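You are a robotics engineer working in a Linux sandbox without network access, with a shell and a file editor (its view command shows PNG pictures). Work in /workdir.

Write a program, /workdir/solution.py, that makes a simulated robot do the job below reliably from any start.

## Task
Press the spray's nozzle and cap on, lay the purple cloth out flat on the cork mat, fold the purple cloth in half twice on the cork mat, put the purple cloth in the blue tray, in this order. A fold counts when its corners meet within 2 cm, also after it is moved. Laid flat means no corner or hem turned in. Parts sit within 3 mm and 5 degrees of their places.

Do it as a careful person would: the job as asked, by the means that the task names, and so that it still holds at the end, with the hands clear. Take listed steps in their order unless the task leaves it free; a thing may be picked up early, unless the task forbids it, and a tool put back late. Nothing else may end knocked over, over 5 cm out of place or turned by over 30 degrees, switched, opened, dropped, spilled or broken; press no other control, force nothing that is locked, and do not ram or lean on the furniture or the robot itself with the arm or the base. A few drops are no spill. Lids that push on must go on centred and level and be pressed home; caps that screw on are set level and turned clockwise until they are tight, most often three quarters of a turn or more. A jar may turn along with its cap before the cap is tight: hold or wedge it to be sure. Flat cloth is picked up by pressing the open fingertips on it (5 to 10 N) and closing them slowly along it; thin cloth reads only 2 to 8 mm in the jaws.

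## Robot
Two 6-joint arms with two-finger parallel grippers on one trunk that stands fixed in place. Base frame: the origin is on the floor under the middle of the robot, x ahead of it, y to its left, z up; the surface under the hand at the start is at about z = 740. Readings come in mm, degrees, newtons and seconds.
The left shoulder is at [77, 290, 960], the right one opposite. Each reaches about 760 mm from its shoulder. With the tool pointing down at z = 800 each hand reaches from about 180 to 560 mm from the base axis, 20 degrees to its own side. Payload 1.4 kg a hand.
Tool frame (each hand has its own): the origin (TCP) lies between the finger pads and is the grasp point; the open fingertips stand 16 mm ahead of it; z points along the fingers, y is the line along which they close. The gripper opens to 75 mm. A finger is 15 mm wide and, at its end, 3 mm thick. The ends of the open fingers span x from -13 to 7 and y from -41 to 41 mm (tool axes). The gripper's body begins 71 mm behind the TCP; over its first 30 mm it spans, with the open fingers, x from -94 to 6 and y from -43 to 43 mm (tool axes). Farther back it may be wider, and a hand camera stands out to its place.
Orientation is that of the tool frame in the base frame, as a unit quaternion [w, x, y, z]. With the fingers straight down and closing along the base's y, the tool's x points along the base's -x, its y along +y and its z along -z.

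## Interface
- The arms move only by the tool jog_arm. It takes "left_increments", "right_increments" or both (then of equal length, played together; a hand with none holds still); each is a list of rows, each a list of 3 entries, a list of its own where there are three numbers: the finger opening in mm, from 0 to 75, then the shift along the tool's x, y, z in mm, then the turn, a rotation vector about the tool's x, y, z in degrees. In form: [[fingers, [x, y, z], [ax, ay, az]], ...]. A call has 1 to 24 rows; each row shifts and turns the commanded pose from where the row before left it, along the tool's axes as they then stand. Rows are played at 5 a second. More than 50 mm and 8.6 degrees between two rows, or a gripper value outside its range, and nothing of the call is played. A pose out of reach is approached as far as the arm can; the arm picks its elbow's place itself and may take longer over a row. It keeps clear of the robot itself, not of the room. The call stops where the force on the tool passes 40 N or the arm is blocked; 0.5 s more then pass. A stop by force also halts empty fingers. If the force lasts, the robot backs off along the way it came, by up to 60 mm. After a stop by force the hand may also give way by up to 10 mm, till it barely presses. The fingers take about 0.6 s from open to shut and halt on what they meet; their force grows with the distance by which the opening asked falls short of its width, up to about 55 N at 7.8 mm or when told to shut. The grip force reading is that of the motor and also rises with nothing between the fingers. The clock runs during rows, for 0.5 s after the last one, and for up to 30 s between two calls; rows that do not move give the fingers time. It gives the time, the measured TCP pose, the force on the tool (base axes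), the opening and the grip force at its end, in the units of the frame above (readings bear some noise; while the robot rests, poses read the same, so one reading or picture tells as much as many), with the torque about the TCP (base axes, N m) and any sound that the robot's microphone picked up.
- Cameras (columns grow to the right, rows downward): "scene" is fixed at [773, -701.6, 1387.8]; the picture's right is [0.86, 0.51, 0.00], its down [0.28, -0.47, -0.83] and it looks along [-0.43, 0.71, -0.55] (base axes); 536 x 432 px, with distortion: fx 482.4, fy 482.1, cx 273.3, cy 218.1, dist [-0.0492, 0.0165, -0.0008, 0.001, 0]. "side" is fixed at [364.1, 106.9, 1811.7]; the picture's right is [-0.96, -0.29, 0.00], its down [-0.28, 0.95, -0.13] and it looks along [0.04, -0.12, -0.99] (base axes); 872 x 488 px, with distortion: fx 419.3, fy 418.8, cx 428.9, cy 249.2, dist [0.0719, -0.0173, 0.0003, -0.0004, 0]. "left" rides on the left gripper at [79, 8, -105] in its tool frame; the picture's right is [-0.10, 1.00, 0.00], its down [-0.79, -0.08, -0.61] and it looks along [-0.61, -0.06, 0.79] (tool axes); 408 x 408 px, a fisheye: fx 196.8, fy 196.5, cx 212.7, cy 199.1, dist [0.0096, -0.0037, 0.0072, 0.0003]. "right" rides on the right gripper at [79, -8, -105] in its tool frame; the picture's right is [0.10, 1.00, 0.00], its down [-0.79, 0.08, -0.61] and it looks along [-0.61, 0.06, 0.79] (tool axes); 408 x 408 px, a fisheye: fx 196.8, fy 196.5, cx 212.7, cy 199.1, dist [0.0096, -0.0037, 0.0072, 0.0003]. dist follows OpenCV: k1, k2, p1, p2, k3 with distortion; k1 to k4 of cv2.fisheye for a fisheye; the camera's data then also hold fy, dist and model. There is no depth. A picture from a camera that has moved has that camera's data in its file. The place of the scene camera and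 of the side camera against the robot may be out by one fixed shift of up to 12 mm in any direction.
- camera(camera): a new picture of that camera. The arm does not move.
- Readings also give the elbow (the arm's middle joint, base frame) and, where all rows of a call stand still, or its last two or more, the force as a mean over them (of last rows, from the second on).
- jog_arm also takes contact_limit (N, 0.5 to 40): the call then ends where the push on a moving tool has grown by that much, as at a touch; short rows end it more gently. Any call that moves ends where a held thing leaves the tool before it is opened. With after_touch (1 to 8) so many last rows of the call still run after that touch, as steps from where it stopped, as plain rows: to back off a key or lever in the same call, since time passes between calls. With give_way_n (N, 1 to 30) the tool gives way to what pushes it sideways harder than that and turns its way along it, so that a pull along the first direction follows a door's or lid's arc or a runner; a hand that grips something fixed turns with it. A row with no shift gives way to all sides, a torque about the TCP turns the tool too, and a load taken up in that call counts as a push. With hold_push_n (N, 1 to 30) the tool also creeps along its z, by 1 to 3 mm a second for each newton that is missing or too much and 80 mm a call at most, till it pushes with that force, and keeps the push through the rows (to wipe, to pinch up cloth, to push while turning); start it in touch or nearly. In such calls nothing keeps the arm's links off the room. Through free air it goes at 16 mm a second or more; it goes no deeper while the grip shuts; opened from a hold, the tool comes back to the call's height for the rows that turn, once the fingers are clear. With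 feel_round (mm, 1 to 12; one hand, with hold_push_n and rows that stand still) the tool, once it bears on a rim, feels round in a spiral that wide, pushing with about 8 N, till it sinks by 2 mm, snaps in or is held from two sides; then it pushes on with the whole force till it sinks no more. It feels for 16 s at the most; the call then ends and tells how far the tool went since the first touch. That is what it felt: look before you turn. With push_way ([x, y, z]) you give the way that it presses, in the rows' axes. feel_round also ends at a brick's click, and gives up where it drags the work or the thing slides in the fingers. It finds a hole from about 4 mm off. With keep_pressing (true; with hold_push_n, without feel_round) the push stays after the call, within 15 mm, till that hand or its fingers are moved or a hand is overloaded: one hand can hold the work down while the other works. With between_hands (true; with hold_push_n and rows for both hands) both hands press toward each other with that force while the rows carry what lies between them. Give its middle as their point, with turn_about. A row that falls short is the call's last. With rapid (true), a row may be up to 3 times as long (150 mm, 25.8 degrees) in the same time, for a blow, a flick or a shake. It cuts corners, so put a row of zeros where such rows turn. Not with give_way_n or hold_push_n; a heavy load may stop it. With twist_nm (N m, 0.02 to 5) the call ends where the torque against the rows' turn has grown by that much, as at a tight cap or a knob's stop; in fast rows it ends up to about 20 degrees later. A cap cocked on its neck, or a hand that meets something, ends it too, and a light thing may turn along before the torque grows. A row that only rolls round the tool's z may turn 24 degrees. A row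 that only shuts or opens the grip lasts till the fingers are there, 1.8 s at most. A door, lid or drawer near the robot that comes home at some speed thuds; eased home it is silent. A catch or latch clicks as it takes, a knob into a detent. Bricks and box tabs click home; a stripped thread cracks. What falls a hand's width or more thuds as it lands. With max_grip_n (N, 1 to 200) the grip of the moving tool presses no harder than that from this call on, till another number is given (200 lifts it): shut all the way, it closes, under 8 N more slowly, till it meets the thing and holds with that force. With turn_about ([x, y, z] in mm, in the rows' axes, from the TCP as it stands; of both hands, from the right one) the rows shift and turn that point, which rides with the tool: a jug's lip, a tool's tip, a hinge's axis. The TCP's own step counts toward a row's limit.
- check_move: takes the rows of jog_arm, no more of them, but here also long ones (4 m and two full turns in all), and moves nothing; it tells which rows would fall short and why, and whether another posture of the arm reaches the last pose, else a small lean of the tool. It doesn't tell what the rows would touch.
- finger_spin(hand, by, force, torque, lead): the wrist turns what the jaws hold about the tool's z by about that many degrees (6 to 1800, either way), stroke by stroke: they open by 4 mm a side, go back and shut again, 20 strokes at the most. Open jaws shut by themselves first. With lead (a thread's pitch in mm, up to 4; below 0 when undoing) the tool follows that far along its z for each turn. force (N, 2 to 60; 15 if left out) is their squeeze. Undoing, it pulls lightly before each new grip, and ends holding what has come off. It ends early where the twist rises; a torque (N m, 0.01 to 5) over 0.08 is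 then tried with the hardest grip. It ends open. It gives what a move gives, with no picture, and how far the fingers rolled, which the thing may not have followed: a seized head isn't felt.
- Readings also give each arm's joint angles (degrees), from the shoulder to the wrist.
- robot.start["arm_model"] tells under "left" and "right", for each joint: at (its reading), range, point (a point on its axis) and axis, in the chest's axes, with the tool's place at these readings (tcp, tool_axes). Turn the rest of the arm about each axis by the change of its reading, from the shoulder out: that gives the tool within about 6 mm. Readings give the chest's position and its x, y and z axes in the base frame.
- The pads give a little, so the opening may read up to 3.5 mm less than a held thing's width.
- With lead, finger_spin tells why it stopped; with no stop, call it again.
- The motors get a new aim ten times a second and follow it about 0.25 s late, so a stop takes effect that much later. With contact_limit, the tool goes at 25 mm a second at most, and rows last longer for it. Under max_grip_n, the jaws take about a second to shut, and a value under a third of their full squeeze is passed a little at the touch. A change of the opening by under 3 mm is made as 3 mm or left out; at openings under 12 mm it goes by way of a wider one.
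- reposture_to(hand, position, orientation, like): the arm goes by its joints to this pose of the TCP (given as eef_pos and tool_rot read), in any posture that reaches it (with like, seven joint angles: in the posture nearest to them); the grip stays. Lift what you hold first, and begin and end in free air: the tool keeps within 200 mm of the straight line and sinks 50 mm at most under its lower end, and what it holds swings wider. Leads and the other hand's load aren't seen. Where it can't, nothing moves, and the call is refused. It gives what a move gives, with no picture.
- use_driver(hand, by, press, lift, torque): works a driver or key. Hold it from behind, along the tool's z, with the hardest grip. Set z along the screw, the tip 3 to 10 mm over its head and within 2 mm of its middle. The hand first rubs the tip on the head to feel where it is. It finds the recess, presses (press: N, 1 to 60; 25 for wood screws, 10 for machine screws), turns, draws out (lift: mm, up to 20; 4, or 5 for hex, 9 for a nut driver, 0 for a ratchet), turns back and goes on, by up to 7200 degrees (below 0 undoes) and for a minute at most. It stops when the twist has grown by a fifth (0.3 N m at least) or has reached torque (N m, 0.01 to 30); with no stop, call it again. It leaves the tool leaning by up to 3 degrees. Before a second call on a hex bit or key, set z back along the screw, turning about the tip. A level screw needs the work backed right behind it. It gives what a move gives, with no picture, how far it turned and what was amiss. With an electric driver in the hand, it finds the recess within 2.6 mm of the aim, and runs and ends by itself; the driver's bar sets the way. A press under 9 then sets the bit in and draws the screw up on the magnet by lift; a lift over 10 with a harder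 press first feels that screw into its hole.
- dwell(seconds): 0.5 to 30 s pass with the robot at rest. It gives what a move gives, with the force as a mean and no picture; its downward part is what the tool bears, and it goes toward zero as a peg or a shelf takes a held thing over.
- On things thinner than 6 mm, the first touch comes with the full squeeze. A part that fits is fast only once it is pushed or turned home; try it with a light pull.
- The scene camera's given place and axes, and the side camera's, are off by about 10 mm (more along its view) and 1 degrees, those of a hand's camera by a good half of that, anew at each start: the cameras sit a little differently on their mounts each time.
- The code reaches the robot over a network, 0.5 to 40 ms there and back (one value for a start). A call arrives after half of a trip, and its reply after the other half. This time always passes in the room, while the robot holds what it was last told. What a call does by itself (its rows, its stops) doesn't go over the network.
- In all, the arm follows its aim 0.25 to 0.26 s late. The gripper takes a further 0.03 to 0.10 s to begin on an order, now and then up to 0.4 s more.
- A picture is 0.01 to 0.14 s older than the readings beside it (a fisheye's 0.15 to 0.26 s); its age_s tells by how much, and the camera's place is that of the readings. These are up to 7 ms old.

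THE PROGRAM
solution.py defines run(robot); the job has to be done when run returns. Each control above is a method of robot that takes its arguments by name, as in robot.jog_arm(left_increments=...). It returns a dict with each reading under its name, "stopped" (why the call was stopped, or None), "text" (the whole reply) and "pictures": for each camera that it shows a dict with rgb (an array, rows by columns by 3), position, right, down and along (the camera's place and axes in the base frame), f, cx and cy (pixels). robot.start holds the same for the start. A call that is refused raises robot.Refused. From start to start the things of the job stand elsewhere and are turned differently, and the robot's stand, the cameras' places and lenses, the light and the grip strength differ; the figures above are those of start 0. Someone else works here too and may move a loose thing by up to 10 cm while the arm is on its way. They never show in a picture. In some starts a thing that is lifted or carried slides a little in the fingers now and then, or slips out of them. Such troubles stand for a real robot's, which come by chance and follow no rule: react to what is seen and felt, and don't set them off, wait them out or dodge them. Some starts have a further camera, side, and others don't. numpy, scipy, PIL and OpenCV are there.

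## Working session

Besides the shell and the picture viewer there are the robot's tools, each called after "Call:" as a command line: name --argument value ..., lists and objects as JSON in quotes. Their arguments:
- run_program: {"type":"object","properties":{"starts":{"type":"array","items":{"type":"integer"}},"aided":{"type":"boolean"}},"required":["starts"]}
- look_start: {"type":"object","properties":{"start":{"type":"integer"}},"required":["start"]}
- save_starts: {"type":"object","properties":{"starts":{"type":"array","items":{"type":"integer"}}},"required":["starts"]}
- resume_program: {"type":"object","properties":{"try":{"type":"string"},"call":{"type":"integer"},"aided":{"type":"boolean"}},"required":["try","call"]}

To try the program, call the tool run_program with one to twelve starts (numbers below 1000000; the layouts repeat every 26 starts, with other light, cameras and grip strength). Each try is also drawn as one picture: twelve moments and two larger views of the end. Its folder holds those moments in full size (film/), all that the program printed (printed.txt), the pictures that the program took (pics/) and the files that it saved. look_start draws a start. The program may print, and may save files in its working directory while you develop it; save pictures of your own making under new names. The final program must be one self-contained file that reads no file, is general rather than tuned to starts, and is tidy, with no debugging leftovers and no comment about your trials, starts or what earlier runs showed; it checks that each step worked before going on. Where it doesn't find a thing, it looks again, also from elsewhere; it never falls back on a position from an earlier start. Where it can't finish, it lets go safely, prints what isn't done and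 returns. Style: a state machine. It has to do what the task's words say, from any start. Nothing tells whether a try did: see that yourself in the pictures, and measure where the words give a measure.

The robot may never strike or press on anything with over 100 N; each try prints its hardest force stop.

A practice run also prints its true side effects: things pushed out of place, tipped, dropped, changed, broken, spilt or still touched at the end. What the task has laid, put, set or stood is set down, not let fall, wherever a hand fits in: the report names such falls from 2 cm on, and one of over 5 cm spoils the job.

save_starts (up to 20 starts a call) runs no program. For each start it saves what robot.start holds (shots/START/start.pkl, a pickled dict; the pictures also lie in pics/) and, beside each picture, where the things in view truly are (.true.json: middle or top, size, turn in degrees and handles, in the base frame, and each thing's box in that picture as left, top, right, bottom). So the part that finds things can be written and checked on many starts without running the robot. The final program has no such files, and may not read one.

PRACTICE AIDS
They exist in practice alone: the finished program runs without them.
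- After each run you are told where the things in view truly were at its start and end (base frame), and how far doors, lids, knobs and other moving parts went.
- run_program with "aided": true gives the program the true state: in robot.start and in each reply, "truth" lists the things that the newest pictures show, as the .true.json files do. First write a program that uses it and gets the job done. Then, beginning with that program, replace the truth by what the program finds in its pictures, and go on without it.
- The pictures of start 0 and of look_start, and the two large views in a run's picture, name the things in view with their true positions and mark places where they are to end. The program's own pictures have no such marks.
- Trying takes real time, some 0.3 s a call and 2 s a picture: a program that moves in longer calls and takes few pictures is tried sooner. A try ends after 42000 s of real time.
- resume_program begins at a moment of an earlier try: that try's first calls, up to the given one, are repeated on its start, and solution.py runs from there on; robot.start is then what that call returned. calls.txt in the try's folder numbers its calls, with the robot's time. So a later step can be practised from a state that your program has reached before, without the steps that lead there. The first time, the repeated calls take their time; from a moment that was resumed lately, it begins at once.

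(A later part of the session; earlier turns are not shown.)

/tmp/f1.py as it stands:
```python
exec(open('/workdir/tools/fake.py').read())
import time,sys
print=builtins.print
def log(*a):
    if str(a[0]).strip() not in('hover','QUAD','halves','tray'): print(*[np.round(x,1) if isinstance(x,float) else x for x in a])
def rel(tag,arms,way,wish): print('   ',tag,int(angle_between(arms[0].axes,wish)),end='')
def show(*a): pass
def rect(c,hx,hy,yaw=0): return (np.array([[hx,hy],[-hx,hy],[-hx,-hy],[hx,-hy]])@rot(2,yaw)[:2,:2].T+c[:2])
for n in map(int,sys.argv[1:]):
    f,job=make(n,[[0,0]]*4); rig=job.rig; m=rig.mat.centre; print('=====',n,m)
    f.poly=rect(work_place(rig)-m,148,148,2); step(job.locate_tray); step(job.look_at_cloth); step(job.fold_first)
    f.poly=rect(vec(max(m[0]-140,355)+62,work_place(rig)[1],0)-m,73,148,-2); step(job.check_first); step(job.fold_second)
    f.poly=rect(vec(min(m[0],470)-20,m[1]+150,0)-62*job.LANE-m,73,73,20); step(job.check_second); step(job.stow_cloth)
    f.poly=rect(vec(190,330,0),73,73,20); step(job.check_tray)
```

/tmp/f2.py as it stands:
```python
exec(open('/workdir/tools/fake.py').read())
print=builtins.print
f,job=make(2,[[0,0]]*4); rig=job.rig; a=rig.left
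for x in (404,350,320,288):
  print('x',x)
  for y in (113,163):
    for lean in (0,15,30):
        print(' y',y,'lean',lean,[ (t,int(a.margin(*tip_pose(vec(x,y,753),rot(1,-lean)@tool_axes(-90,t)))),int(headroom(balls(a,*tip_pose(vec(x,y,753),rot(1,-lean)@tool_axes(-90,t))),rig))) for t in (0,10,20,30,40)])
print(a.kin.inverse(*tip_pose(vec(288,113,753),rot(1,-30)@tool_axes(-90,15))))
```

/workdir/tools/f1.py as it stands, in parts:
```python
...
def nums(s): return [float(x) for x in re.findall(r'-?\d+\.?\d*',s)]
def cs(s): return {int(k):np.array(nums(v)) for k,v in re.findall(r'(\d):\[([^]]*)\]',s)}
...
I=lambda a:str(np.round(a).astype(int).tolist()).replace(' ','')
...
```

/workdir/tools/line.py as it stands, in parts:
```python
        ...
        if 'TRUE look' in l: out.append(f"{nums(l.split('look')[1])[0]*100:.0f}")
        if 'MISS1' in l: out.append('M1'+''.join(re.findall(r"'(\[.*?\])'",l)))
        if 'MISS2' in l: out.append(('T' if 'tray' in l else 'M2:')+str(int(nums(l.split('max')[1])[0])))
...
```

View /workdir/view/a.png

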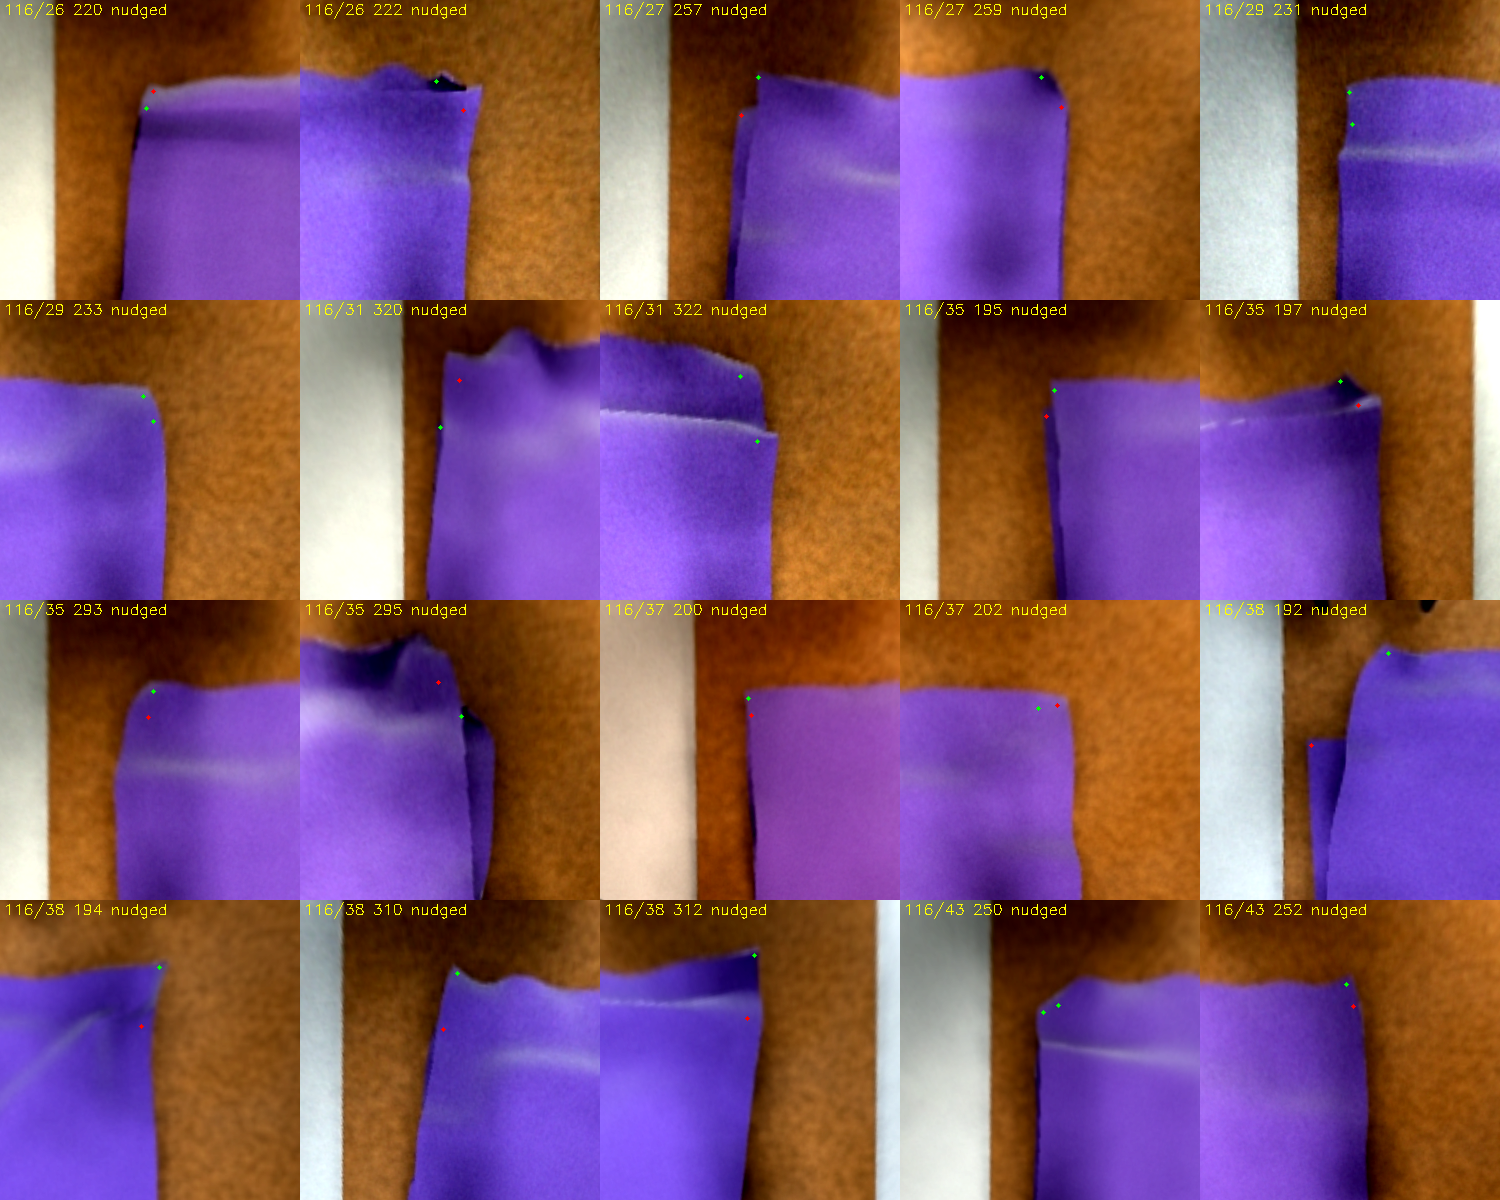

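```bash
cd /workdir && for d in runs/111_start0 runs/115_start19 runs/116_* runs/114_*; do if grep -q ' free ' $d/dev.txt; then echo $d; grep -E ' (before|rake|tow|free) w' $d/dev.txt | cut -c1-130; fi; done | head -70; cat tools/f2.py
```

```text
runs/111_start0
[243]     before w39.5 (54, 12, 0) turn 8 DAB-C [7,2,7] [9,-10,0] [11,-2,0] max 14
[245]     rake w7.0 (54, 12, 1) turn 9 DAB-C [9,4,7] [9,-11,0] [11,-2,0] max 15
[247]     tow w3.0 (23, 13, -1) turn -21 DAB-C [7,6,7] [10,-8,0] [11,-2,0] max 15
[249]     tow w3.0 (-18, 14, 0) turn -62 DAB-C [7,7,7] [9,-8,0] [11,-1,0] max 16
[251]     tow w3.0 (-45, 13, 0) turn -87 DAB-C [7,8,7] [10,-6,0] [11,0,0] max 15
[253]     tow w3.0 (-46, 28, 6) turn -89 DAB-C [15,6,11] [17,-8,3] [19,-2,3] max 19
[255]     tow w3.0 (-38, 29, 16) turn -75 DAB-C [9,8,7] [12,-6,0] [13,-1,0] max 15
[258]     free w19.9 (-39, 30, 18) turn -76 DAB-C [9,8,7] [12,-6,0] [13,-2,0] max 15
runs/115_start19
[531]     before w39.9 (48, 13, 0)  turn 7 DAB-C [8,-9,-1] [13,-3,-1] [13,14,-1] max 24
[533]     rake w2.5 (49, 13, 0)  turn 8 DAB-C [13,-8,-1] [16,-2,-1] [16,15,-1] max 23
[535]     tow w2.5 (-33, 13, 0) 1 turn -70 DAB-C [12,-13,-1] [15,-3,-1] [16,14,-1] max 27
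[537]     tow w2.3 (-36, 34, 5) 9 turn -67 DAB-C [20,-11,-2] [20,-2,-2] [16,15,-2] max 26
[539]     tow w2.3 (-1, 38, -1) 2 turn -40 DAB-C [16,-16,5] [16,-5,-3] [16,12,-3] max 29
[542]     free w16.4 (0, 39, -1)  turn -40 DAB-C [16,-15,5] [16,-5,-3] [16,12,-3] max 28
runs/116_start27
[323]     before w40.0 (47, 12, 0)  turn 4 DAB-C [-1,-2,14] [2,0,9] [1,13,13] max 18
[325]     rake w2.0 (47, 13, 1)  turn 3 DAB-C [-3,-4,14] [1,-2,9] [1,13,13] max 18
[328]     tow w2.0 (-36, 20, -1) 1 turn -77 DAB-C [-5,-4,14] [-1,-2,9] [-1,14,12] max 18
[330]     tow w2.0 (-45, 38, 9) 1 turn -82 DAB-C [-2,-7,11] [0,-3,6] [-1,14,11] max 21
[332]     tow w2.0 (-41, 45, 21) 1 turn -67 DAB-C [-9,-15,18] [-14,-28,17] [-8,13,13] max 41
[335]     free w15.9 (-42, 47, 22)  turn -67 DAB-C [-8,-15,18] [-14,-28,18] [-8,13,13] max 41
runs/116_start29
[297]     before w39.6 (47, 12, 0)  turn 2 DAB-C [4,-5,17] [11,-15,0] [11,5,1] max 20
[299]     rake w6.9 (47, 12, 0)  turn 2 DAB-C [5,-6,17] [11,-14,0] [10,6,1] max 20
[301]     tow w3.1 (-32, 13, 0) 2 turn -68 DAB-C [1,-1,10] [10,-9,2] [10,6,0] max 15
[303]     tow w3.1 (-44, 29, 8) 1 turn -84 DAB-C [5,-4,3] [11,-11,0] [8,5,0] max 16
[305]     tow w3.1 (-37, 38, 18) 1 turn -65 DAB-C [-2,-8,6] [4,-15,3] [3,2,1] max 17
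[308]     free w16.2 (-37, 39, 19)  turn -66 DAB-C [-3,-9,6] [3,-16,3] [3,2,1] max 17
runs/116_start37
[266]     before w39.8 (48, 13, 0)  turn 8 DAB-C [-2,-3,20] [3,-15,1] [19,11,-2] max 33
[268]     rake w2.1 (48, 12, 1)  turn 9 DAB-C [-3,-3,17] [-1,-17,-1] [19,12,-2] max 35
[270]     tow w2.1 (-30, 14, 0) 2 turn -74 DAB-C [-3,-3,18] [-2,-19,0] [19,13,0] max 38
[272]     tow w2.1 (-42, 25, 6) 1 turn -77 DAB-C [2,0,14] [1,-18,-2] [19,13,-2] max 35
[274]     tow w2.1 (-36, 37, 18) 1 turn -63 DAB-C [-8,-6,12] [-3,-22,-3] [13,11,-3] max 37
[277]     free w16.1 (-36, 39, 18)  turn -63 DAB-C [-8,-6,11] [-4,-22,-3] [13,11,-3] max 37
runs/114_start11
[806]     before w40.0 (44, 12, 0)  turn 0 DAB-C [-12,2,17] [2,-3,10] [-5,16,7] max 20
[808]     rake w2.7 (44, 12, 1)  turn 0 DAB-C [-13,3,18] [0,-2,11] [-5,16,9] max 22
[810]     tow w2.5 (-34, 14, 0) 2 turn -74 DAB-C [-14,4,19] [-2,-2,11] [-6,16,9] max 24
[812]     tow w2.5 (-47, 43, 6) 9 turn -66 DAB-C [-12,-3,15] [-6,-8,1] [-6,13,7] max 21
[814]     tow w2.5 (-43, 34, 26) 31 turn -64 DAB-C [-21,-5,6] [-9,-19,0] [-9,10,0] max 28
[817]     free w16.3 (-44, 35, 27)  turn -65 DAB-C [-21,-5,6] [-8,-18,-1] [-8,11,0] max 28
runs/114_start12
[743]     before w39.6 (37, 13, 0)  turn -3 DAB-C [-19,-5,17] [-12,-20,11] [-4,9,12] max 29
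[745]     rake w5.3 (36, 12, 1)  turn -4 DAB-C [-20,-6,16] [-14,-21,10] [-5,9,12] max 31
[747]     tow w2.6 (-36, 14, 0) 2 turn -72 DAB-C [-20,-6,15] [-16,-21,7] [-5,9,11] max 32
[749]     tow w2.6 (-40, 39, 0) 0 turn -52 DAB-C [-17,-7,13] [-16,-22,6] [-5,9,11] max 33
[751]     tow w2.6 (-44, 38, 26) 31 turn -68 DAB-C [-22,-12,3] [-20,-27,-4] [-9,4,3] max 34
[754]     free w16.3 (-44, 37, 27)  turn -69 DAB-C [-20,-12,3] [-20,-28,-5] [-8,4,2] max 34
runs/114_start17
[744]     before w40.0 (44, 13, 0)  turn 3 DAB-C [1,15,13] [14,-3,5] [2,5,0] max 23
[746]     rake w5.2 (44, 13, 1)  turn 3 DAB-C [-1,19,12] [12,0,6] [2,6,0] max 23
[748]     tow w2.3 (-41, 27, -1) 2 turn -73 DAB-C [-4,19,13] [9,1,8] [2,7,0] max 23
[750]     tow w2.3 (-29, 53, 0) 2 turn -42 DAB-C [-5,10,14] [5,-5,3] [2,5,1] max 21
[752]     tow w2.3 (-41, 39, 26) 26 turn -52 DAB-C [-19,3,14] [-6,-12,9] [-7,1,1] max 23
[755]     free w15.8 (-42, 39, 28)  turn -53 DAB-C [-19,2,15] [-5,-14,6] [-6,1,2] max 24
runs/114_start19
[490]     before w39.9 (46, 12, 0)  turn 3 DAB-C [-2,-8,4] [11,-2,-2] [11,15,-2] max 27
[492]     rake w2.5 (47, 13, 1)  turn 4 DAB-C [0,-3,5] [12,1,-1] [11,15,-1] max 22
[494]     tow w2.5 (-29, 14, -1) 2 turn -69 DAB-C [0,-2,4] [13,0,0] [12,15,0] max 20
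[496]     tow w2.5 (-45, 40, 6) 9 turn -59 DAB-C [-15,-15,1] [-8,-20,-2] [8,13,-1] max 36
[498]     tow w2.5 (-38, 38, 19) 23 turn -68 DAB-C [-22,-25,-1] [-12,-21,-3] [5,10,-2] max 43
[501]     free w15.5 (-37, 38, 18)  turn -68 DAB-C [-23,-24,-1] [-13,-21,-3] [5,11,-3] max 44
runs/114_start21
[835]     before w40.2 (41, 12, 0)  turn 0 DAB-C [-3,17,8] [-2,-7,0] [14,8,0] max 25
[837]     rake w2.0 (41, 12, 1)  turn 1 DAB-C [-3,15,7] [-2,-7,0] [14,8,0] max 23
[839]     tow w2.0 (-42, 27, 6) 10 turn -93 DAB-C [-5,14,8] [-5,-7,0] [15,9,0] max 24
[841]     tow w2.0 (-39, 54, 5) 10 turn -65 DAB-C [-3,1,6] [-1,-19,0] [14,8,1] max 31
# usage: f2.py RUNGLOB : fold 2: lower pair (B-C, goal frame: inward y, inward x) per stage; held pair; result
import sys,glob,re,numpy as np
from f1 import cs,I,nums
rows=[]
for g in sys.argv[1:]:
  for d in sorted(glob.glob(f'/workdir/runs/{g}*')):
    on=False
    for l in open(d+'/dev.txt'):
        if 'MISS1' in l: D,A,C,B=map(int,nums(l.split('MISS1')[1])[:4])
        if 'STATE take_end' in l: on=True; s=[]; n=0; v=''; H=''; c0=None; pre=''
        if 'DRAW fold2' in l: v=re.sub(r"[' {}]|\.0",'',l.split('fold2')[1].strip())
        if not on: continue
        if ' rake ' in l: n+=1
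        if ' corner [' in l and not pre:
            c=cs(l)
            if D in c and A in c: pre=f'D{I(c[D])}A{I(c[A])}'
        if ' lifted ' in l:
            c=cs(l); H=re.search(r'w\d+\.\d',l)[0]+f' D{I(c.get(D,0))}A{I(c.get(A,0))}'
        if re.search(' (far r|arc|laid r) ',l):
            c=cs(l.split('|')[-1])
            if B in c and C in c:
                if ' far ' in l: s=[]
                s.append(I((c[B]-c[C])[:2]))
                if ' laid ' in l: res='D'+I(c.get(D,0)-c[C])+'A'+I(c.get(A,0)-c[C])+'C'+I(c[C][:2]); rows.append(np.r_[c.get(D,0)-c[C],c.get(A,0)-c[C],c[B]-c[C]])
        if 'TRUE fold2' in l: top=nums(l.split('top')[1])[0]
        if 'MISS2 fold2' in l:
            on=False; print(d.split('/')[-1].replace('_start','/'),v[:int(__import__('os').environ.get('V',40))],f'n{n}',pre,H,''.join(s),res,'top',int(top-743),'M',l.split('max')[1].split()[0])
R=np.array(rows); m=np.median(R,0); print(len(R),'DAB',I(m.reshape(3,3)),I(1.48*np.median(abs(R-m),0).reshape(3,3)))
```

```bash
cd /workdir && cat > tools/f3.py <<'EOF'
# usage: f3.py RUNGLOB : what the two-layer rake does to the far pair
import sys,glob,re,numpy as np
from f1 import cs,I,nums
for g in sys.argv[1:]:
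  for d in sorted(glob.glob(f'/workdir/runs/{g}*')):
    on=False
    for l in open(d+'/dev.txt'):
        if 'MISS1' in l:
            N=nums(l.split('MISS1')[1]); D,A,C,B=map(int,N[:4]); ml,mr=np.array(N[4:7]),np.array(N[7:10])
        if 'STATE take_end' in l: on=True; s=f'Tl(in,x,z){I([ml[1],-ml[0],-ml[2]])} Tr{I([-mr[1],-mr[0],-mr[2]])}'
        if not on: continue
        if ' corner [' in l:
            c=cs(l)
            if D in c and A in c: s+=f' | D{I(c[D])}A{I(c[A])}'
        if ' rake ' in l: s+=' tip'+re.search(r"'(\[.*?\])'",l)[1]
        if ' far r' in l:
            c=cs(l)
            if B in c and C in c: e=c[B]-c[C]; s+=f' Tr{I([e[0],-e[1]])}C{I(c[C][:2])}'
        if ' lifted ' in l:
            c=cs(l); s+=' '+re.search(r'w\d+\.\d',l)[0]+f' D{I(c.get(D,0))}A{I(c.get(A,0))}'
        if 'MISS2 fold2' in l:
            on=False; print(d.split('/')[-1].replace('_start','/'),s,'M',l.split('max')[1].split()[0])
EOF
tools/py tools/f3.py 100_ 114_ 116_ 2>&1 | cut -c1-260 | head -40
```

```text
100/0 Tl(in,x,z)[12,6,9] Tr[0,8,0] | D[-1,9,5]A[12,5,14] tip[-2,2,1] Tr[-1,8]C[2,16] w2.3 D[-2,-5,11]A[-1,-8,14] M 14
100/1 Tl(in,x,z)[9,-8,7] Tr[4,1,17] | D[2,5,5]A[11,13,12] tip[-3,4,0] Tr[4,1]C[4,7] w1.9 D[-36,-11,-33]A[-1,-3,7] | D[5,-3,7]A[17,2,13] tip[-1,1,0] Tr[3,1]C[8,7] w2.4 D[3,-16,-8]A[7,-8,6] M 17
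100/13 Tl(in,x,z)[4,7,12] Tr[0,13,9] | D[-1,12,1]A[3,5,13] tip[-5,5,3] Tr[3,15]C[2,17] w1.7 D[-34,3,-44]A[-1,-1,9] | D[2,10,1]A[0,3,12] tip[-2,0,1] Tr[6,17]C[10,12] w2.3 D[-2,4,-3]A[-2,-4,26] M 38
100/18 Tl(in,x,z)[2,-1,10] Tr[12,-9,12] | D[-1,3,1]A[1,4,11] tip[-5,2,1] Tr[12,-7]C[29,-12] w2.4 D[-3,0,-2]A[-1,-12,14] M 72
100/3 Tl(in,x,z)[5,11,8] Tr[5,3,5] | D[-4,13,1]A[2,3,9] tip[-9,3,1] Tr[5,3]C[3,0] w2.8 D[-2,5,-1]A[-2,-9,13] M 19
100/6 Tl(in,x,z)[0,12,0] Tr[7,11,14] | D[4,10,1]A[3,-2,1] tip[-6,1,2] Tr[8,13]C[-2,23] w1.8 D[-33,-6,-36]A[-3,-5,-9] | D[3,8,1]A[7,7,1] tip[-2,4,2] Tr[17,32]C[0,25] w2.1 D[-39,-3,-39]A[-2,-2,7] | D[2,6,1]A[3,1,1] tip[-4,2,1] Tr[17,31]C[0,25] w1.8 D[-37,-5,-39]
100/9 Tl(in,x,z)[13,-8,2] Tr[4,6,-1] | D[1,7,9]A[15,14,11] tip[-3,4,1] Tr[4,6]C[-1,6] w2.3 D[-2,-2,7]A[-2,-4,10] M 22
114/11 Tl(in,x,z)[-4,-9,2] Tr[11,-12,14] | D[5,-1,1]A[1,8,3] tip[-6,2,-2] Tr[27,11]C[2,3] w1.9 D[-29,-15,-39]A[-8,-18,-4] | D[3,-3,1]A[2,0,2] tip[-3,3,1] Tr[27,11]C[2,3] w2.1 D[-40,-26,-38]A[-1,-16,2] | D[7,-6,1]A[-1,-2,2] tip[-4,0,-1] Tr[27,11]C[2,3] w2.2 D[-
114/11 Tl(in,x,z)[4,8,12] Tr[15,-10,10] | D[1,10,1]A[4,2,13] tip[-4,-1,1] Tr[15,-10]C[4,-1] w2.9 D[-2,-1,0]A[-1,-19,13] M 20
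114/12 Tl(in,x,z)[2,9,11] Tr[12,-4,12] | D[1,8,1]A[3,-1,12] tip[-5,3,0] Tr[11,-4]C[0,0] w2.6 D[-4,0,-1]A[-2,-17,14] M 29
114/17 Tl(in,x,z)[-1,-5,6] Tr[10,2,2] | D[6,0,1]A[5,5,7] tip[-3,3,1] Tr[10,1]C[2,3] w2.7 D[-3,-6,0]A[2,-23,15] M 23
114/19 Tl(in,x,z)[6,8,6] Tr[4,-3,1] | D[1,10,9]A[7,1,15] tip[-4,-4,-4] Tr[15,5]C[4,1] w2.5 D[-1,-16,18]A[1,-27,22] M 27
114/21 Tl(in,x,z)[3,1,11] Tr[5,8,0] | D[5,8,5]A[8,7,16] tip[-7,7,1] Tr[8,12]C[1,16] w2.0 D[-10,-10,-4]A[-2,2,6] M 26
114/24 Tl(in,x,z)[-3,-2,1] Tr[11,12,-5] | D[7,-2,1]A[4,0,2] tip[-4,5,3] Tr[15,16]C[12,10] w2.0 D[-13,-13,5]A[-1,-14,12] M 38
114/7 Tl(in,x,z)[3,11,18] Tr[0,9,9] | D[-1,19,1]A[2,8,19] tip[-3,3,2] Tr[5,14]C[7,11] w2.5 D[-2,3,-2]A[-3,-17,17] M 37
116/26 Tl(in,x,z)[3,12,-6] Tr[12,2,11] | D[1,11,8]A[3,-1,2] tip[-6,8,1] Tr[12,5]C[1,14] w1.7 D[-31,-16,-30]A[-20,-35,3] | D[2,5,6]A[-3,-17,1] tip[-4,1,1] Tr[16,9]C[1,14] w2.5 D[-11,-12,-19]A[-36,-28,-7] M 31
116/27 Tl(in,x,z)[7,6,10] Tr[11,0,15] | D[-1,7,1]A[6,1,11] tip[-4,1,1] Tr[11,0]C[2,7] w2.3 D[-2,-10,13]A[0,-27,15] M 18
116/29 Tl(in,x,z)[-1,13,0] Tr[4,10,0] | D[1,13,1]A[-1,0,1] tip[-4,0,0] Tr[4,11]C[3,9] w2.6 D[-3,-3,14]A[-6,-20,23] M 20
116/37 Tl(in,x,z)[-1,6,1] Tr[-8,2,-1] | D[0,7,1]A[-1,1,2] tip[-2,2,0] Tr[10,14]C[12,7] w2.5 D[-3,1,-1]A[-3,-13,13] M 33
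116/43 Tl(in,x,z)[6,3,0] Tr[3,7,2] | D[1,3,1]A[7,0,1] tip[-6,6,1] Tr[3,7]C[2,9] w2.7 D[-10,-19,-7]A[-6,-30,-7] M 30
116/45 Tl(in,x,z)[5,14,0] Tr[1,10,18] | D[0,14,1]A[4,0,1] tip[-8,-4,-2] Tr[9,20]C[9,24] w2.4 D[-10,-18,0]A[-2,-3,31] M 42
```

```bash
cd /workdir && cat tools/f1.py; V=0 python3 tools/f1.py 114_ 116_ 2>&1 | cut -c1-200 | head -80
```

```text
# usage: f1.py RUNGLOB : fold 1 per hand: sight (true corner - seen), grip (corner - tip), down and laid (top - bottom; onward, inward, z), bottom shift
import sys,glob,re,numpy as np
def nums(s): return [float(x) for x in re.findall(r'-?\d+\.?\d*',s)]
def cs(s): return {int(k):np.array(nums(v)) for k,v in re.findall(r'(\d):\[([^]]*)\]',s)}
def hands(l): return {m[1]:(float(m[2]),cs(m[3])) for m in re.finditer(r'([lr]) w(\d+\.\d) \([^)]*\)((?: \d:\[[^]]*\])*)',l)}
I=lambda a:str(np.round(a).astype(int).tolist()).replace(' ','')
if __name__=='__main__':
 rows=[]
 for g in sys.argv[1:]:
  for d in sorted(glob.glob(f'/workdir/runs/{g}*')):
    on=False
    for l in open(d+'/dev.txt'):
        if 'TRUE look' in l: o=nums(l.split('look')[1])[0]
        if 'STATE fold_first' in l: on=True; v=''; H={}; S=[]
        if 'DRAW fold1' in l: v=re.sub(r"[' {}]|\.0",'',l.split('fold1')[1].strip())
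        if on:
            if ' corner [' in l: S.append(cs(l))
            for t in('pulled','down','laid'):
                if f' {t} l' in l: H[t]=hands(l)
            if 'MISS1' in l and 'laid' in H:
                on=False; s=''
                for n,a in enumerate('lr'):
                    w,c=H['pulled'][a]
                    if len(c)!=1 or len(H['down'][a][1])<2 or len(H['laid'][a][1])<2: s+=' | ?'; continue
                    k=list(c)[0]; b=[j for j in H['laid'][a][1] if j!=k][0]; D,L=H['down'][a][1],H['laid'][a][1]
                    s+=f' | w{w} s{I(S[n].get(k,0))} g{I(c[k])} dn{I((D[k]-D[b])[:2])} ld{I(L[k]-L[b])} b{I(D[b][:2])}{I(L[b][:2])}'
                    rows.append(np.r_[n,w,c[k],L[k]-L[b],L[k],L[b]])
                print(d.split('/')[-1].replace('_start','/'),o,v[:int(__import__('os').environ.get('V',40))],s)
 R=np.array(rows)
 for n in (0,1):
    r=R[R[:,0]==n]; m=np.median(r,0); s=1.48*np.median(abs(r-m),0); print('lr'[n],len(r),'g',I(m[2:5]),I(s[2:5]),'miss',I(m[5:8]),I(s[5:8]),'top',I(m[8:11]),I(s[8:11]),'bottom',I(m[11:]),I(s[11:]))
114/11 0.98   | w1.9 s[-1,0,5] g[1,-2,3] dn[18,2] ld[9,-5,2] b[-1,2][1,1] | w1.6 s[-1,9,1] g[0,-2,2] dn[17,13] ld[12,12,14] b[-1,0][-1,-1]
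114/11 0.99   | w1.8 s[0,-1,5] g[1,-14,12] dn[6,-10] ld[-8,4,12] b[8,3][7,-4] | w1.5 s[1,-1,1] g[0,-1,-5] dn[22,16] ld[10,15,10] b[0,-2][0,-2]
114/12 0.97   | w2.0 s[-1,-2,8] g[1,-16,8] dn[10,-12] ld[-9,2,11] b[4,3][5,-3] | w1.5 s[3,5,1] g[0,0,12] dn[12,22] ld[5,12,12] b[6,-5][-7,0]
114/17 0.94   | w1.8 s[-1,7,10] g[3,-3,8] dn[16,10] ld[-2,6,8] b[-1,-1][-3,-2] | w2.0 s[1,-7,1] g[3,-10,5] dn[10,8] ld[0,-4,3] b[5,0][7,-3]
114/17 0.96   | w2.0 s[3,-1,4] g[4,-3,12] dn[30,-3] ld[5,-1,6] b[-17,10][-14,7] | w2.2 s[2,0,1] g[2,-9,6] dn[18,8] ld[-2,10,2] b[1,1][13,-5]
114/19 0.95   | w1.7 s[2,3,1] g[1,2,15] dn[8,6] ld[-8,5,6] b[5,5][-1,0] | w1.3 s[1,-4,1] g[1,-13,2] dn[16,5] ld[3,4,1] b[0,0][0,0]
114/19 0.97   | w1.7 s[0,-1,1] g[0,-3,-4] dn[17,8] ld[12,16,14] b[0,-5][3,-8] | w1.7 s[2,-3,12] g[0,-13,12] dn[14,4] ld[-32,15,0] b[-2,0][-2,0]
114/19 0.97   | w2.3 s[9,-2,1] g[0,-17,0] dn[12,-10] ld[-10,-2,15] b[3,1][6,-2] | w1.9 s[0,-2,6] g[1,-8,3] dn[13,10] ld[0,3,5] b[2,-1][0,-1]
114/21 0.97   | w1.6 s[-1,3,1] g[-1,-4,-1] dn[17,4] ld[-1,3,11] b[3,1][-3,0] | w2.0 s[2,-2,11] g[3,-15,10] dn[15,-1] ld[-9,4,0] b[0,2][0,1]
114/24 0.99   | w1.9 s[1,-2,1] g[1,9,17] dn[18,15] ld[2,-3,1] b[1,0][1,-1] | w1.8 s[1,1,1] g[1,-3,22] dn[7,15] ld[-12,11,-5] b[8,-3][6,-4]
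114/5 0.98   | w1.9 s[8,11,1] g[5,-5,-3] dn[15,-1] ld[6,7,5] b[1,2][4,-5] | w2.2 s[5,-1,10] g[1,-12,12] dn[2,2] ld[-11,8,5] b[1,-2][3,-3]
114/7 0.99   | w2.3 s[2,3,9] g[1,6,14] dn[16,14] ld[-27,4,5] b[0,-1][1,-1] | w1.6 s[1,0,2] g[1,-10,9] dn[10,9] ld[-27,12,-2] b[2,-3][4,-4]
114/7 0.95   | w1.6 s[2,-2,1] g[0,-15,-1] dn[20,-12] ld[-11,3,18] b[-1,3][1,-3] | w2.3 s[1,-2,4] g[-1,-14,-3] dn[17,0] ld[-9,0,9] b[0,1][1,0]
116/26 0.98   | w1.7 s[-1,2,5] g[1,-6,5] dn[0,6] ld[-12,2,-3] b[3,4][0,0] | w1.7 s[-1,1,1] g[0,-5,-1] dn[9,5] ld[-10,9,10] b[-3,0][-4,0]
116/27 0.97   | w1.7 s[-1,-1,2] g[3,-12,11] dn[5,5] ld[-11,6,10] b[1,-4][2,-3] | w1.7 s[0,4,1] g[1,-4,-1] dn[13,7] ld[-3,10,16] b[-5,1][-4,1]
116/29 0.99   | w1.9 s[1,-1,5] g[0,-13,5] dn[0,-2] ld[-14,-2,7] b[2,2][2,2] | w1.6 s[-1,1,13] g[0,-2,6] dn[1,5] ld[-13,1,1] b[2,2][2,1]
116/31 0.96   | w2.0 s[-1,-2,12] g[0,-13,12] dn[0,7] ld[-33,1,1] b[2,-1][2,-1] | w1.8 s[-2,1,12] g[0,-5,11] dn[-3,5] ld[-31,6,0] b[-5,0][-5,0]
116/35 0.97   | w1.6 s[2,-1,1] g[1,-13,0] dn[3,2] ld[-11,3,4] b[2,-1][3,-1] | w2.2 s[1,0,1] g[0,-5,-3] dn[9,4] ld[0,4,11] b[-5,-1][-4,-2]
116/35 0.95   | w2.2 s[0,-1,1] g[5,-1,15] dn[5,12] ld[-11,4,5] b[3,-2][1,-1] | w2.2 s[1,-1,1] g[3,-7,13] dn[7,-9] ld[-33,9,-10] b[5,8][6,1]
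116/37 0.94   | w1.6 s[2,-4,1] g[1,-16,-1] dn[2,-3] ld[-4,-3,2] b[2,1][2,1] | w1.8 s[7,-1,13] g[1,-16,15] dn[4,-11] ld[-5,-9,-1] b[0,2][-1,1]
116/38 0.98   | w2.2 s[0,8,8] g[1,-1,15] dn[-1,20] ld[-36,31,2] b[3,0][3,1] | w2.0 s[1,1,8] g[1,-5,2] dn[1,9] ld[-19,-10,10] b[1,3][1,3]
116/38 0.97   | w1.7 s[-3,-1,6] g[1,-14,13] dn[-1,0] ld[-20,7,10] b[3,-2][3,-1] | w1.7 s[1,-2,2] g[0,-15,5] dn[3,-3] ld[-8,-3,16] b[2,-4][1,-4]
116/43 0.94   | w1.7 s[0,1,4] g[2,-1,9] dn[12,7] ld[-13,7,3] b[-5,3][-4,2] | w2.0 s[-1,1,1] g[2,-6,7] dn[4,7] ld[-11,1,2] b[4,-3][5,-2]
116/45 0.96   | w1.6 s[0,3,14] g[0,-1,20] dn[-2,13] ld[-13,3,0] b[4,1][3,2] | w2.6 s[0,-1,1] g[1,-6,-1] dn[10,2] ld[-11,1,18] b[1,1][2,1]
l 24 g [1,-4,8] [1,10,9] miss [-10,3,6] [7,4,6] top [-9,2,8] [7,4,6] bottom [2,-1,1] [1,3,0]
r 24 g [1,-6,6] [1,5,9] miss [-9,5,4] [12,7,8] top [-7,5,8] [9,7,9] bottom [0,0,1] [4,1,0]
```

```bash
cd /workdir && cat > tools/f4.py <<'EOF'
# usage: f4.py RUNGLOB : fold 2: grip state, then down / laid relative to C (inward y, inward x, z), and C relative to the goal
import sys,glob,re,os,numpy as np
from f1 import cs,I,nums
for g in sys.argv[1:]:
  for d in sorted(glob.glob(f'/workdir/runs/{g}*')):
    on=False
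    for l in open(d+'/dev.txt'):
        if 'MISS1' in l: D,A,C,B=map(int,nums(l.split('MISS1')[1])[:4])
        if 'STATE take_end' in l: on=True; s=''; n=0; v=''
        if 'DRAW fold2' in l: v=re.sub(r"[' {}]|\.0",'',l.split('fold2')[1].strip())
        if not on: continue
        if ' rake ' in l: n+=1
        if ' lifted ' in l: c=cs(l); s=f'n{n} D{I(c.get(D,0))}A{I(c.get(A,0))}'
        for t in('down','laid'):
            if f' {t} r' in l:
                c=cs(l)
                if all(k in c for k in(A,B,C,D)): s+=f' {t} D{I(c[D]-c[C])}A{I(c[A]-c[C])}'+(t=='laid')*f'B{I(c[B]-c[C])}C{I(c[C])}'
        if 'TRUE fold2' in l: top=nums(l.split('top')[1])[0]
        if 'MISS2 fold2' in l:
            on=False; print(d.split('/')[-1].replace('_start','/'),v[:int(os.environ.get('V',40))],s,'top',int(top-743),'M',l.split('max')[1].split()[0])
EOF
V=0 tools/py tools/f4.py 100_ 114_ 116_ 2>&1 | cut -c1-200 | head -40
```

```text
100/0  n1 D[-2,-5,11]A[-1,-8,14] down D[13,-8,25]A[11,-12,26] laid D[2,-7,7]A[-10,-9,0]B[-2,-11,0]C[3,8,1] top 32 M 14
100/1  n2 D[3,-16,-8]A[7,-8,6] down D[20,10,3]A[16,-2,17] laid D[-2,-15,8]A[-5,-5,0]B[4,-4,4]C[2,4,1] top 50 M 17
100/13  n2 D[-2,4,-3]A[-2,-4,26] down D[13,1,14]A[6,-15,39] laid D[-8,-7,16]A[-31,-14,13]B[7,-20,6]C[8,12,1] top 29 M 38
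100/18  n1 D[-3,0,-2]A[-1,-12,14] down D[-9,24,11]A[-13,9,22] laid D[-37,35,16]A[-55,28,3]B[14,5,11]C[28,-15,1] top 28 M 72
100/3  n1 D[-2,5,-1]A[-2,-9,13] down D[18,11,10]A[11,-6,17] laid D[12,3,15]A[5,-7,5]B[2,-3,0]C[0,0,2] top 26 M 19
100/6  n4 D[-2,-6,9]A[-2,-13,17] down D[27,-18,18]A[26,-27,23] laid D[1,-9,4]A[-6,-17,14]B[18,-39,6]C[-3,17,3] top 41 M 43
100/9  n1 D[-2,-2,7]A[-2,-4,10] down D[17,-4,13]A[16,-6,14] laid D[13,-19,3]A[9,-16,-3]B[1,-5,0]C[-1,7,4] top 15 M 22
114/11  n3 D[-21,-19,-2]A[-2,-21,2] down D[30,11,36]A[19,-2,12] laid D[-4,3,22]A[-25,5,11]B[29,-16,8]C[3,-1,1] top 36 M 57
114/11  n1 D[-2,-1,0]A[-1,-19,13] down D[12,21,11]A[7,1,16] laid D[2,12,17]A[-2,-2,10]B[16,5,7]C[4,-2,5] top 22 M 20
114/12  n1 D[-4,0,-1]A[-2,-17,14] down D[14,22,13]A[13,1,23] laid D[-4,19,17]A[-19,12,11]B[9,4,12]C[1,-2,1] top 28 M 29
114/17  n1 D[-3,-6,0]A[2,-23,15] down D[13,11,11]A[8,-9,16] laid D[15,0,13]A[-2,-14,5]B[5,-2,0]C[4,1,2] top 30 M 23
114/19  n1 D[-1,-16,18]A[1,-27,22] down D[4,3,22]A[3,-8,19] laid D[-8,1,4]A[-1,-11,-2]B[16,-9,-2]C[7,0,3] top 39 M 27
114/21  n1 D[-10,-10,-4]A[-2,2,6] down D[27,-2,12]A[14,7,21] laid D[19,2,8]A[-6,2,0]B[7,-15,0]C[-1,11,1] top 47 M 26
114/24  n1 D[-13,-13,5]A[-1,-14,12] down D[13,-6,21]A[3,-7,20] laid D[-6,-12,16]A[-24,-13,3]B[14,-17,-1]C[8,6,2] top 26 M 38
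114/7  n1 D[-2,3,-2]A[-3,-17,17] down D[10,12,13]A[4,-13,23] laid D[-7,-4,15]A[-28,-5,0]B[7,-15,7]C[5,12,1] top 32 M 37
116/26  n2 D[-11,-12,-19]A[-36,-28,-7] down D[26,30,7]A[13,11,5] laid D[21,18,14]A[16,10,7]B[22,-9,10]C[4,2,1] top 39 M 31
116/27  n1 D[-2,-10,13]A[0,-27,15] down D[7,9,24]A[-6,-1,23] laid D[-22,7,14]A[-28,4,10]B[12,1,13]C[2,3,1] top 29 M 18
116/29  n1 D[-3,-3,14]A[-6,-20,23] down D[-2,10,25]A[-3,-9,29] laid D[-8,-2,6]A[-17,-14,3]B[5,-11,0]C[0,8,1] top 39 M 20
116/37  n1 D[-3,1,-1]A[-3,-13,13] down D[-5,12,12]A[-11,-5,18] laid D[-8,3,16]A[-24,-2,3]B[13,-18,0]C[12,3,1] top 37 M 33
116/43  n1 D[-10,-19,-7]A[-6,-30,-7] down D[20,3,5]A[18,-4,11] laid D[6,0,6]A[18,-4,13]B[1,-7,3]C[2,8,1] top 39 M 30
116/45  n1 D[-10,-18,0]A[-2,-3,31] down D[5,-5,16]A[-16,1,33] laid D[17,-4,5]A[-29,-38,3]B[8,-31,0]C[8,14,1] top 21 M 42
```

```bash
cd /workdir && grep -E 'STOP|FAILED|STATE|rake|TRUE|choose|hover|PRINT' runs/116_start28/dev.txt | cut -c1-190 | sed -n 1,60p; grep -B2 -A3 'QUAD fold1' runs/116_start35/dev.txt | cut -c1-200 | head -12
```

```text
[0] STATE calibrate 0
[47] STATE locate_tray 55.8
[52] STATE look_at_cloth 58.3
[62]    TRUE look 0.32 top 798.0 sides [ 81. 135. 126. 178.] z [-1. -2. -2. -2.]
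[62] STATE fetch_cloth 66.2
[66]    hover left (-82, 10) 0.0
[73] STATE look_at_cloth 96.6
[78]    TRUE look 0.27 top 808.0 sides [143. 113. 205. 177.] z [ 1.  5. 25.  8.]
[78] STATE spread_cloth 101.2
[78]    chooseR 53 [(3, 33), (1, 11)]
[82]    hover left (-65, 20) 0.0
[84]    hover right (-29, 0) 0.0
[88]    rake [('l', 21.0, (-65, 20), '[-1,3,1]', 2.1, 6), ('r', 21.0, (-29, 0), '[0,2,3]', 3.1, 2)]
[110] STATE look_at_cloth 151.3
[115]    TRUE look 0.35 top 796.0 sides [164. 108. 251. 237.] z [ 1. 10. 20.  4.]
[115] STATE spread_cloth 156.2
[115]    chooseR 51 [(3, 29), (0, 17)]
[119]    hover left (61, 12) 0.0
[121]    hover right (18, 0) 0.0
[125]    rake [('l', 21.0, (61, 12), '[-3,3,1]', 1.8, 8), ('r', 21.0, (18, 0), '[2,-3,4]', 1.8, 2)]
[146] STATE look_at_cloth 203.9
[151]    TRUE look 0.84 top 770.0 sides [288. 274. 211. 262.] z [ 1. 10.  1.  5.]
[151] STATE spread_cloth 208.3
[151]    chooseR 33 [(2, 25), (1, 18)]
[155]    hover left (-90, 12) 0.0
[157]    hover right (112, 12) 0.0
[161]    rake [('l', 21.0, (-90, 12), '[-6,3,2]', 2.8, 7), ('r', 21.0, (112, 12), '[-1,-1,1]', 1.4, 9)]
[180] STATE look_at_cloth 256.0
[185]    TRUE look 0.87 top 772.0 sides [277. 286. 236. 287.] z [ 1. 10.  1.  1.]
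[185] STATE spread_cloth 261.2
[185]    chooseR 15 [(3, 11), (0, 18)]
[189]    hover left (-9, 12) 0.0
[191]    hover right (8, 12) 0.0
[195]    rake [('l', 21.0, (-9, 12), '[0,-1,2]', 1.8, 4), ('r', 21.0, (8, 12), '[0,1,1]', 1.8, 5)]
[213] STATE look_at_cloth 306.7
[218]    TRUE look 0.76 top 771.0 sides [224. 286. 208. 280.] z [ 1. 11.  1.  1.]
[218] STATE spread_cloth 311.3
[218]    chooseR 16 [(2, 19), (1, 19)]
[222]    hover left (-81, 12) 0.0
[224]    hover right (117, 12) 0.0
[228]    rake [('l', 21.0, (-81, 12), '[-3,1,3]', 0.0, 9), ('r', 21.0, (117, 12), '[4,3,2]', 2.1, 1)]
[235]    hover left (-81, 12) 0.0
[239]    rake [('l', 25.0, (-81, 12), '[-3,1,3]', 2.4, 8)]
[256] STATE look_at_cloth 369.2
[261]    TRUE look 0.88 top 768.0 sides [278. 275. 234. 287.] z [ 2. 17. 11. -2.]
[261] STATE spread_cloth 374.4
[261]    chooseR 19 [(3, 17), (0, 16)]
[265]    hover left (24, 18) 0.0
[267]    hover right (16, 12) 0.0
[270] STOP jog_arm stopped in row 2 (left hand): the force on the tool passed its limit at 41 N (the readings are from after the stop); the commanded pose is now the measured one
[271]    rake [('l', 21.0, (24, 18), '[-29,-8,19]', 0.0, 31), ('r', 21.0, (16, 12), '[0,-1,2]', 1.8, 1)]
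[278]    hover left (24, 15) 0.0
[281] STOP jog_arm stopped in row 2 (left hand): the force on the tool passed its limit at 42 N (the readings are from after the stop); the commanded pose is now the measured one
[282]    rake [('l', 25.0, (24, 15), '[-12,-10,4]', 0.0, 0)]
[289]    hover left (24, 18) 0.0
[292] STOP jog_arm stopped in row 2 (left hand): the force on the tool passed its limit at 44 N (the readings are from after the stop); the commanded pose is now the measured one
[293]    rake [('l', 29.0, (24, 18), '[-11,-8,3]', 0.0, 0)]
[296] FAILED the fingers did not get the cloth
[296] STATE recover 417.9
[302] STATE look_at_cloth 436.2
[197]     nudged l w26.2 (1, 26, 0) 2:[-4,3,6] 3:[2,-1,1] r w25.9 (7, 25, 0) 0:[-3,-3,2] 1:[-3,4,13]
[197] STATE check_first 267.4
[202]    QUAD fold1 area 0.48 sides [132.9 295.2 150.9 297.4] gaps [2.9 2.9 7.5 5.3] wob 5.1
[202]    TRUE fold1 0.49 top 759.0 sides [ 13. 280.   9. 291.] z [ 2. 13.  6.  1.]
[202]    MISS1 [[3,2],[0,1]] ['[-6,4,-5]', '[1,-7,-11]']
[202] PRINT the first fold's corners do not meet: laying it out again
--
[295]     nudged l w25.6 (1, 25, 0) 2:[1,-1,1] 3:[-6,2,5] r w26.2 (6, 30, 0) 0:[-12,16,1] 1:[11,6,10]
[295] STATE check_first 402.5
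[300]    QUAD fold1 area 0.49 sides [146.6 291.2 148.3 300.5] gaps [ 5.1 15.7  8.4  6.3] wob 11.6
[300]    TRUE fold1 0.49 top 760.0 sides [ 27. 279.   9. 265.] z [ 1. 10.  1.  5.]
[300]    MISS1 [[2,3],[1,0]] ['[-7,3,-4]', '[-23,-10,9]']
```

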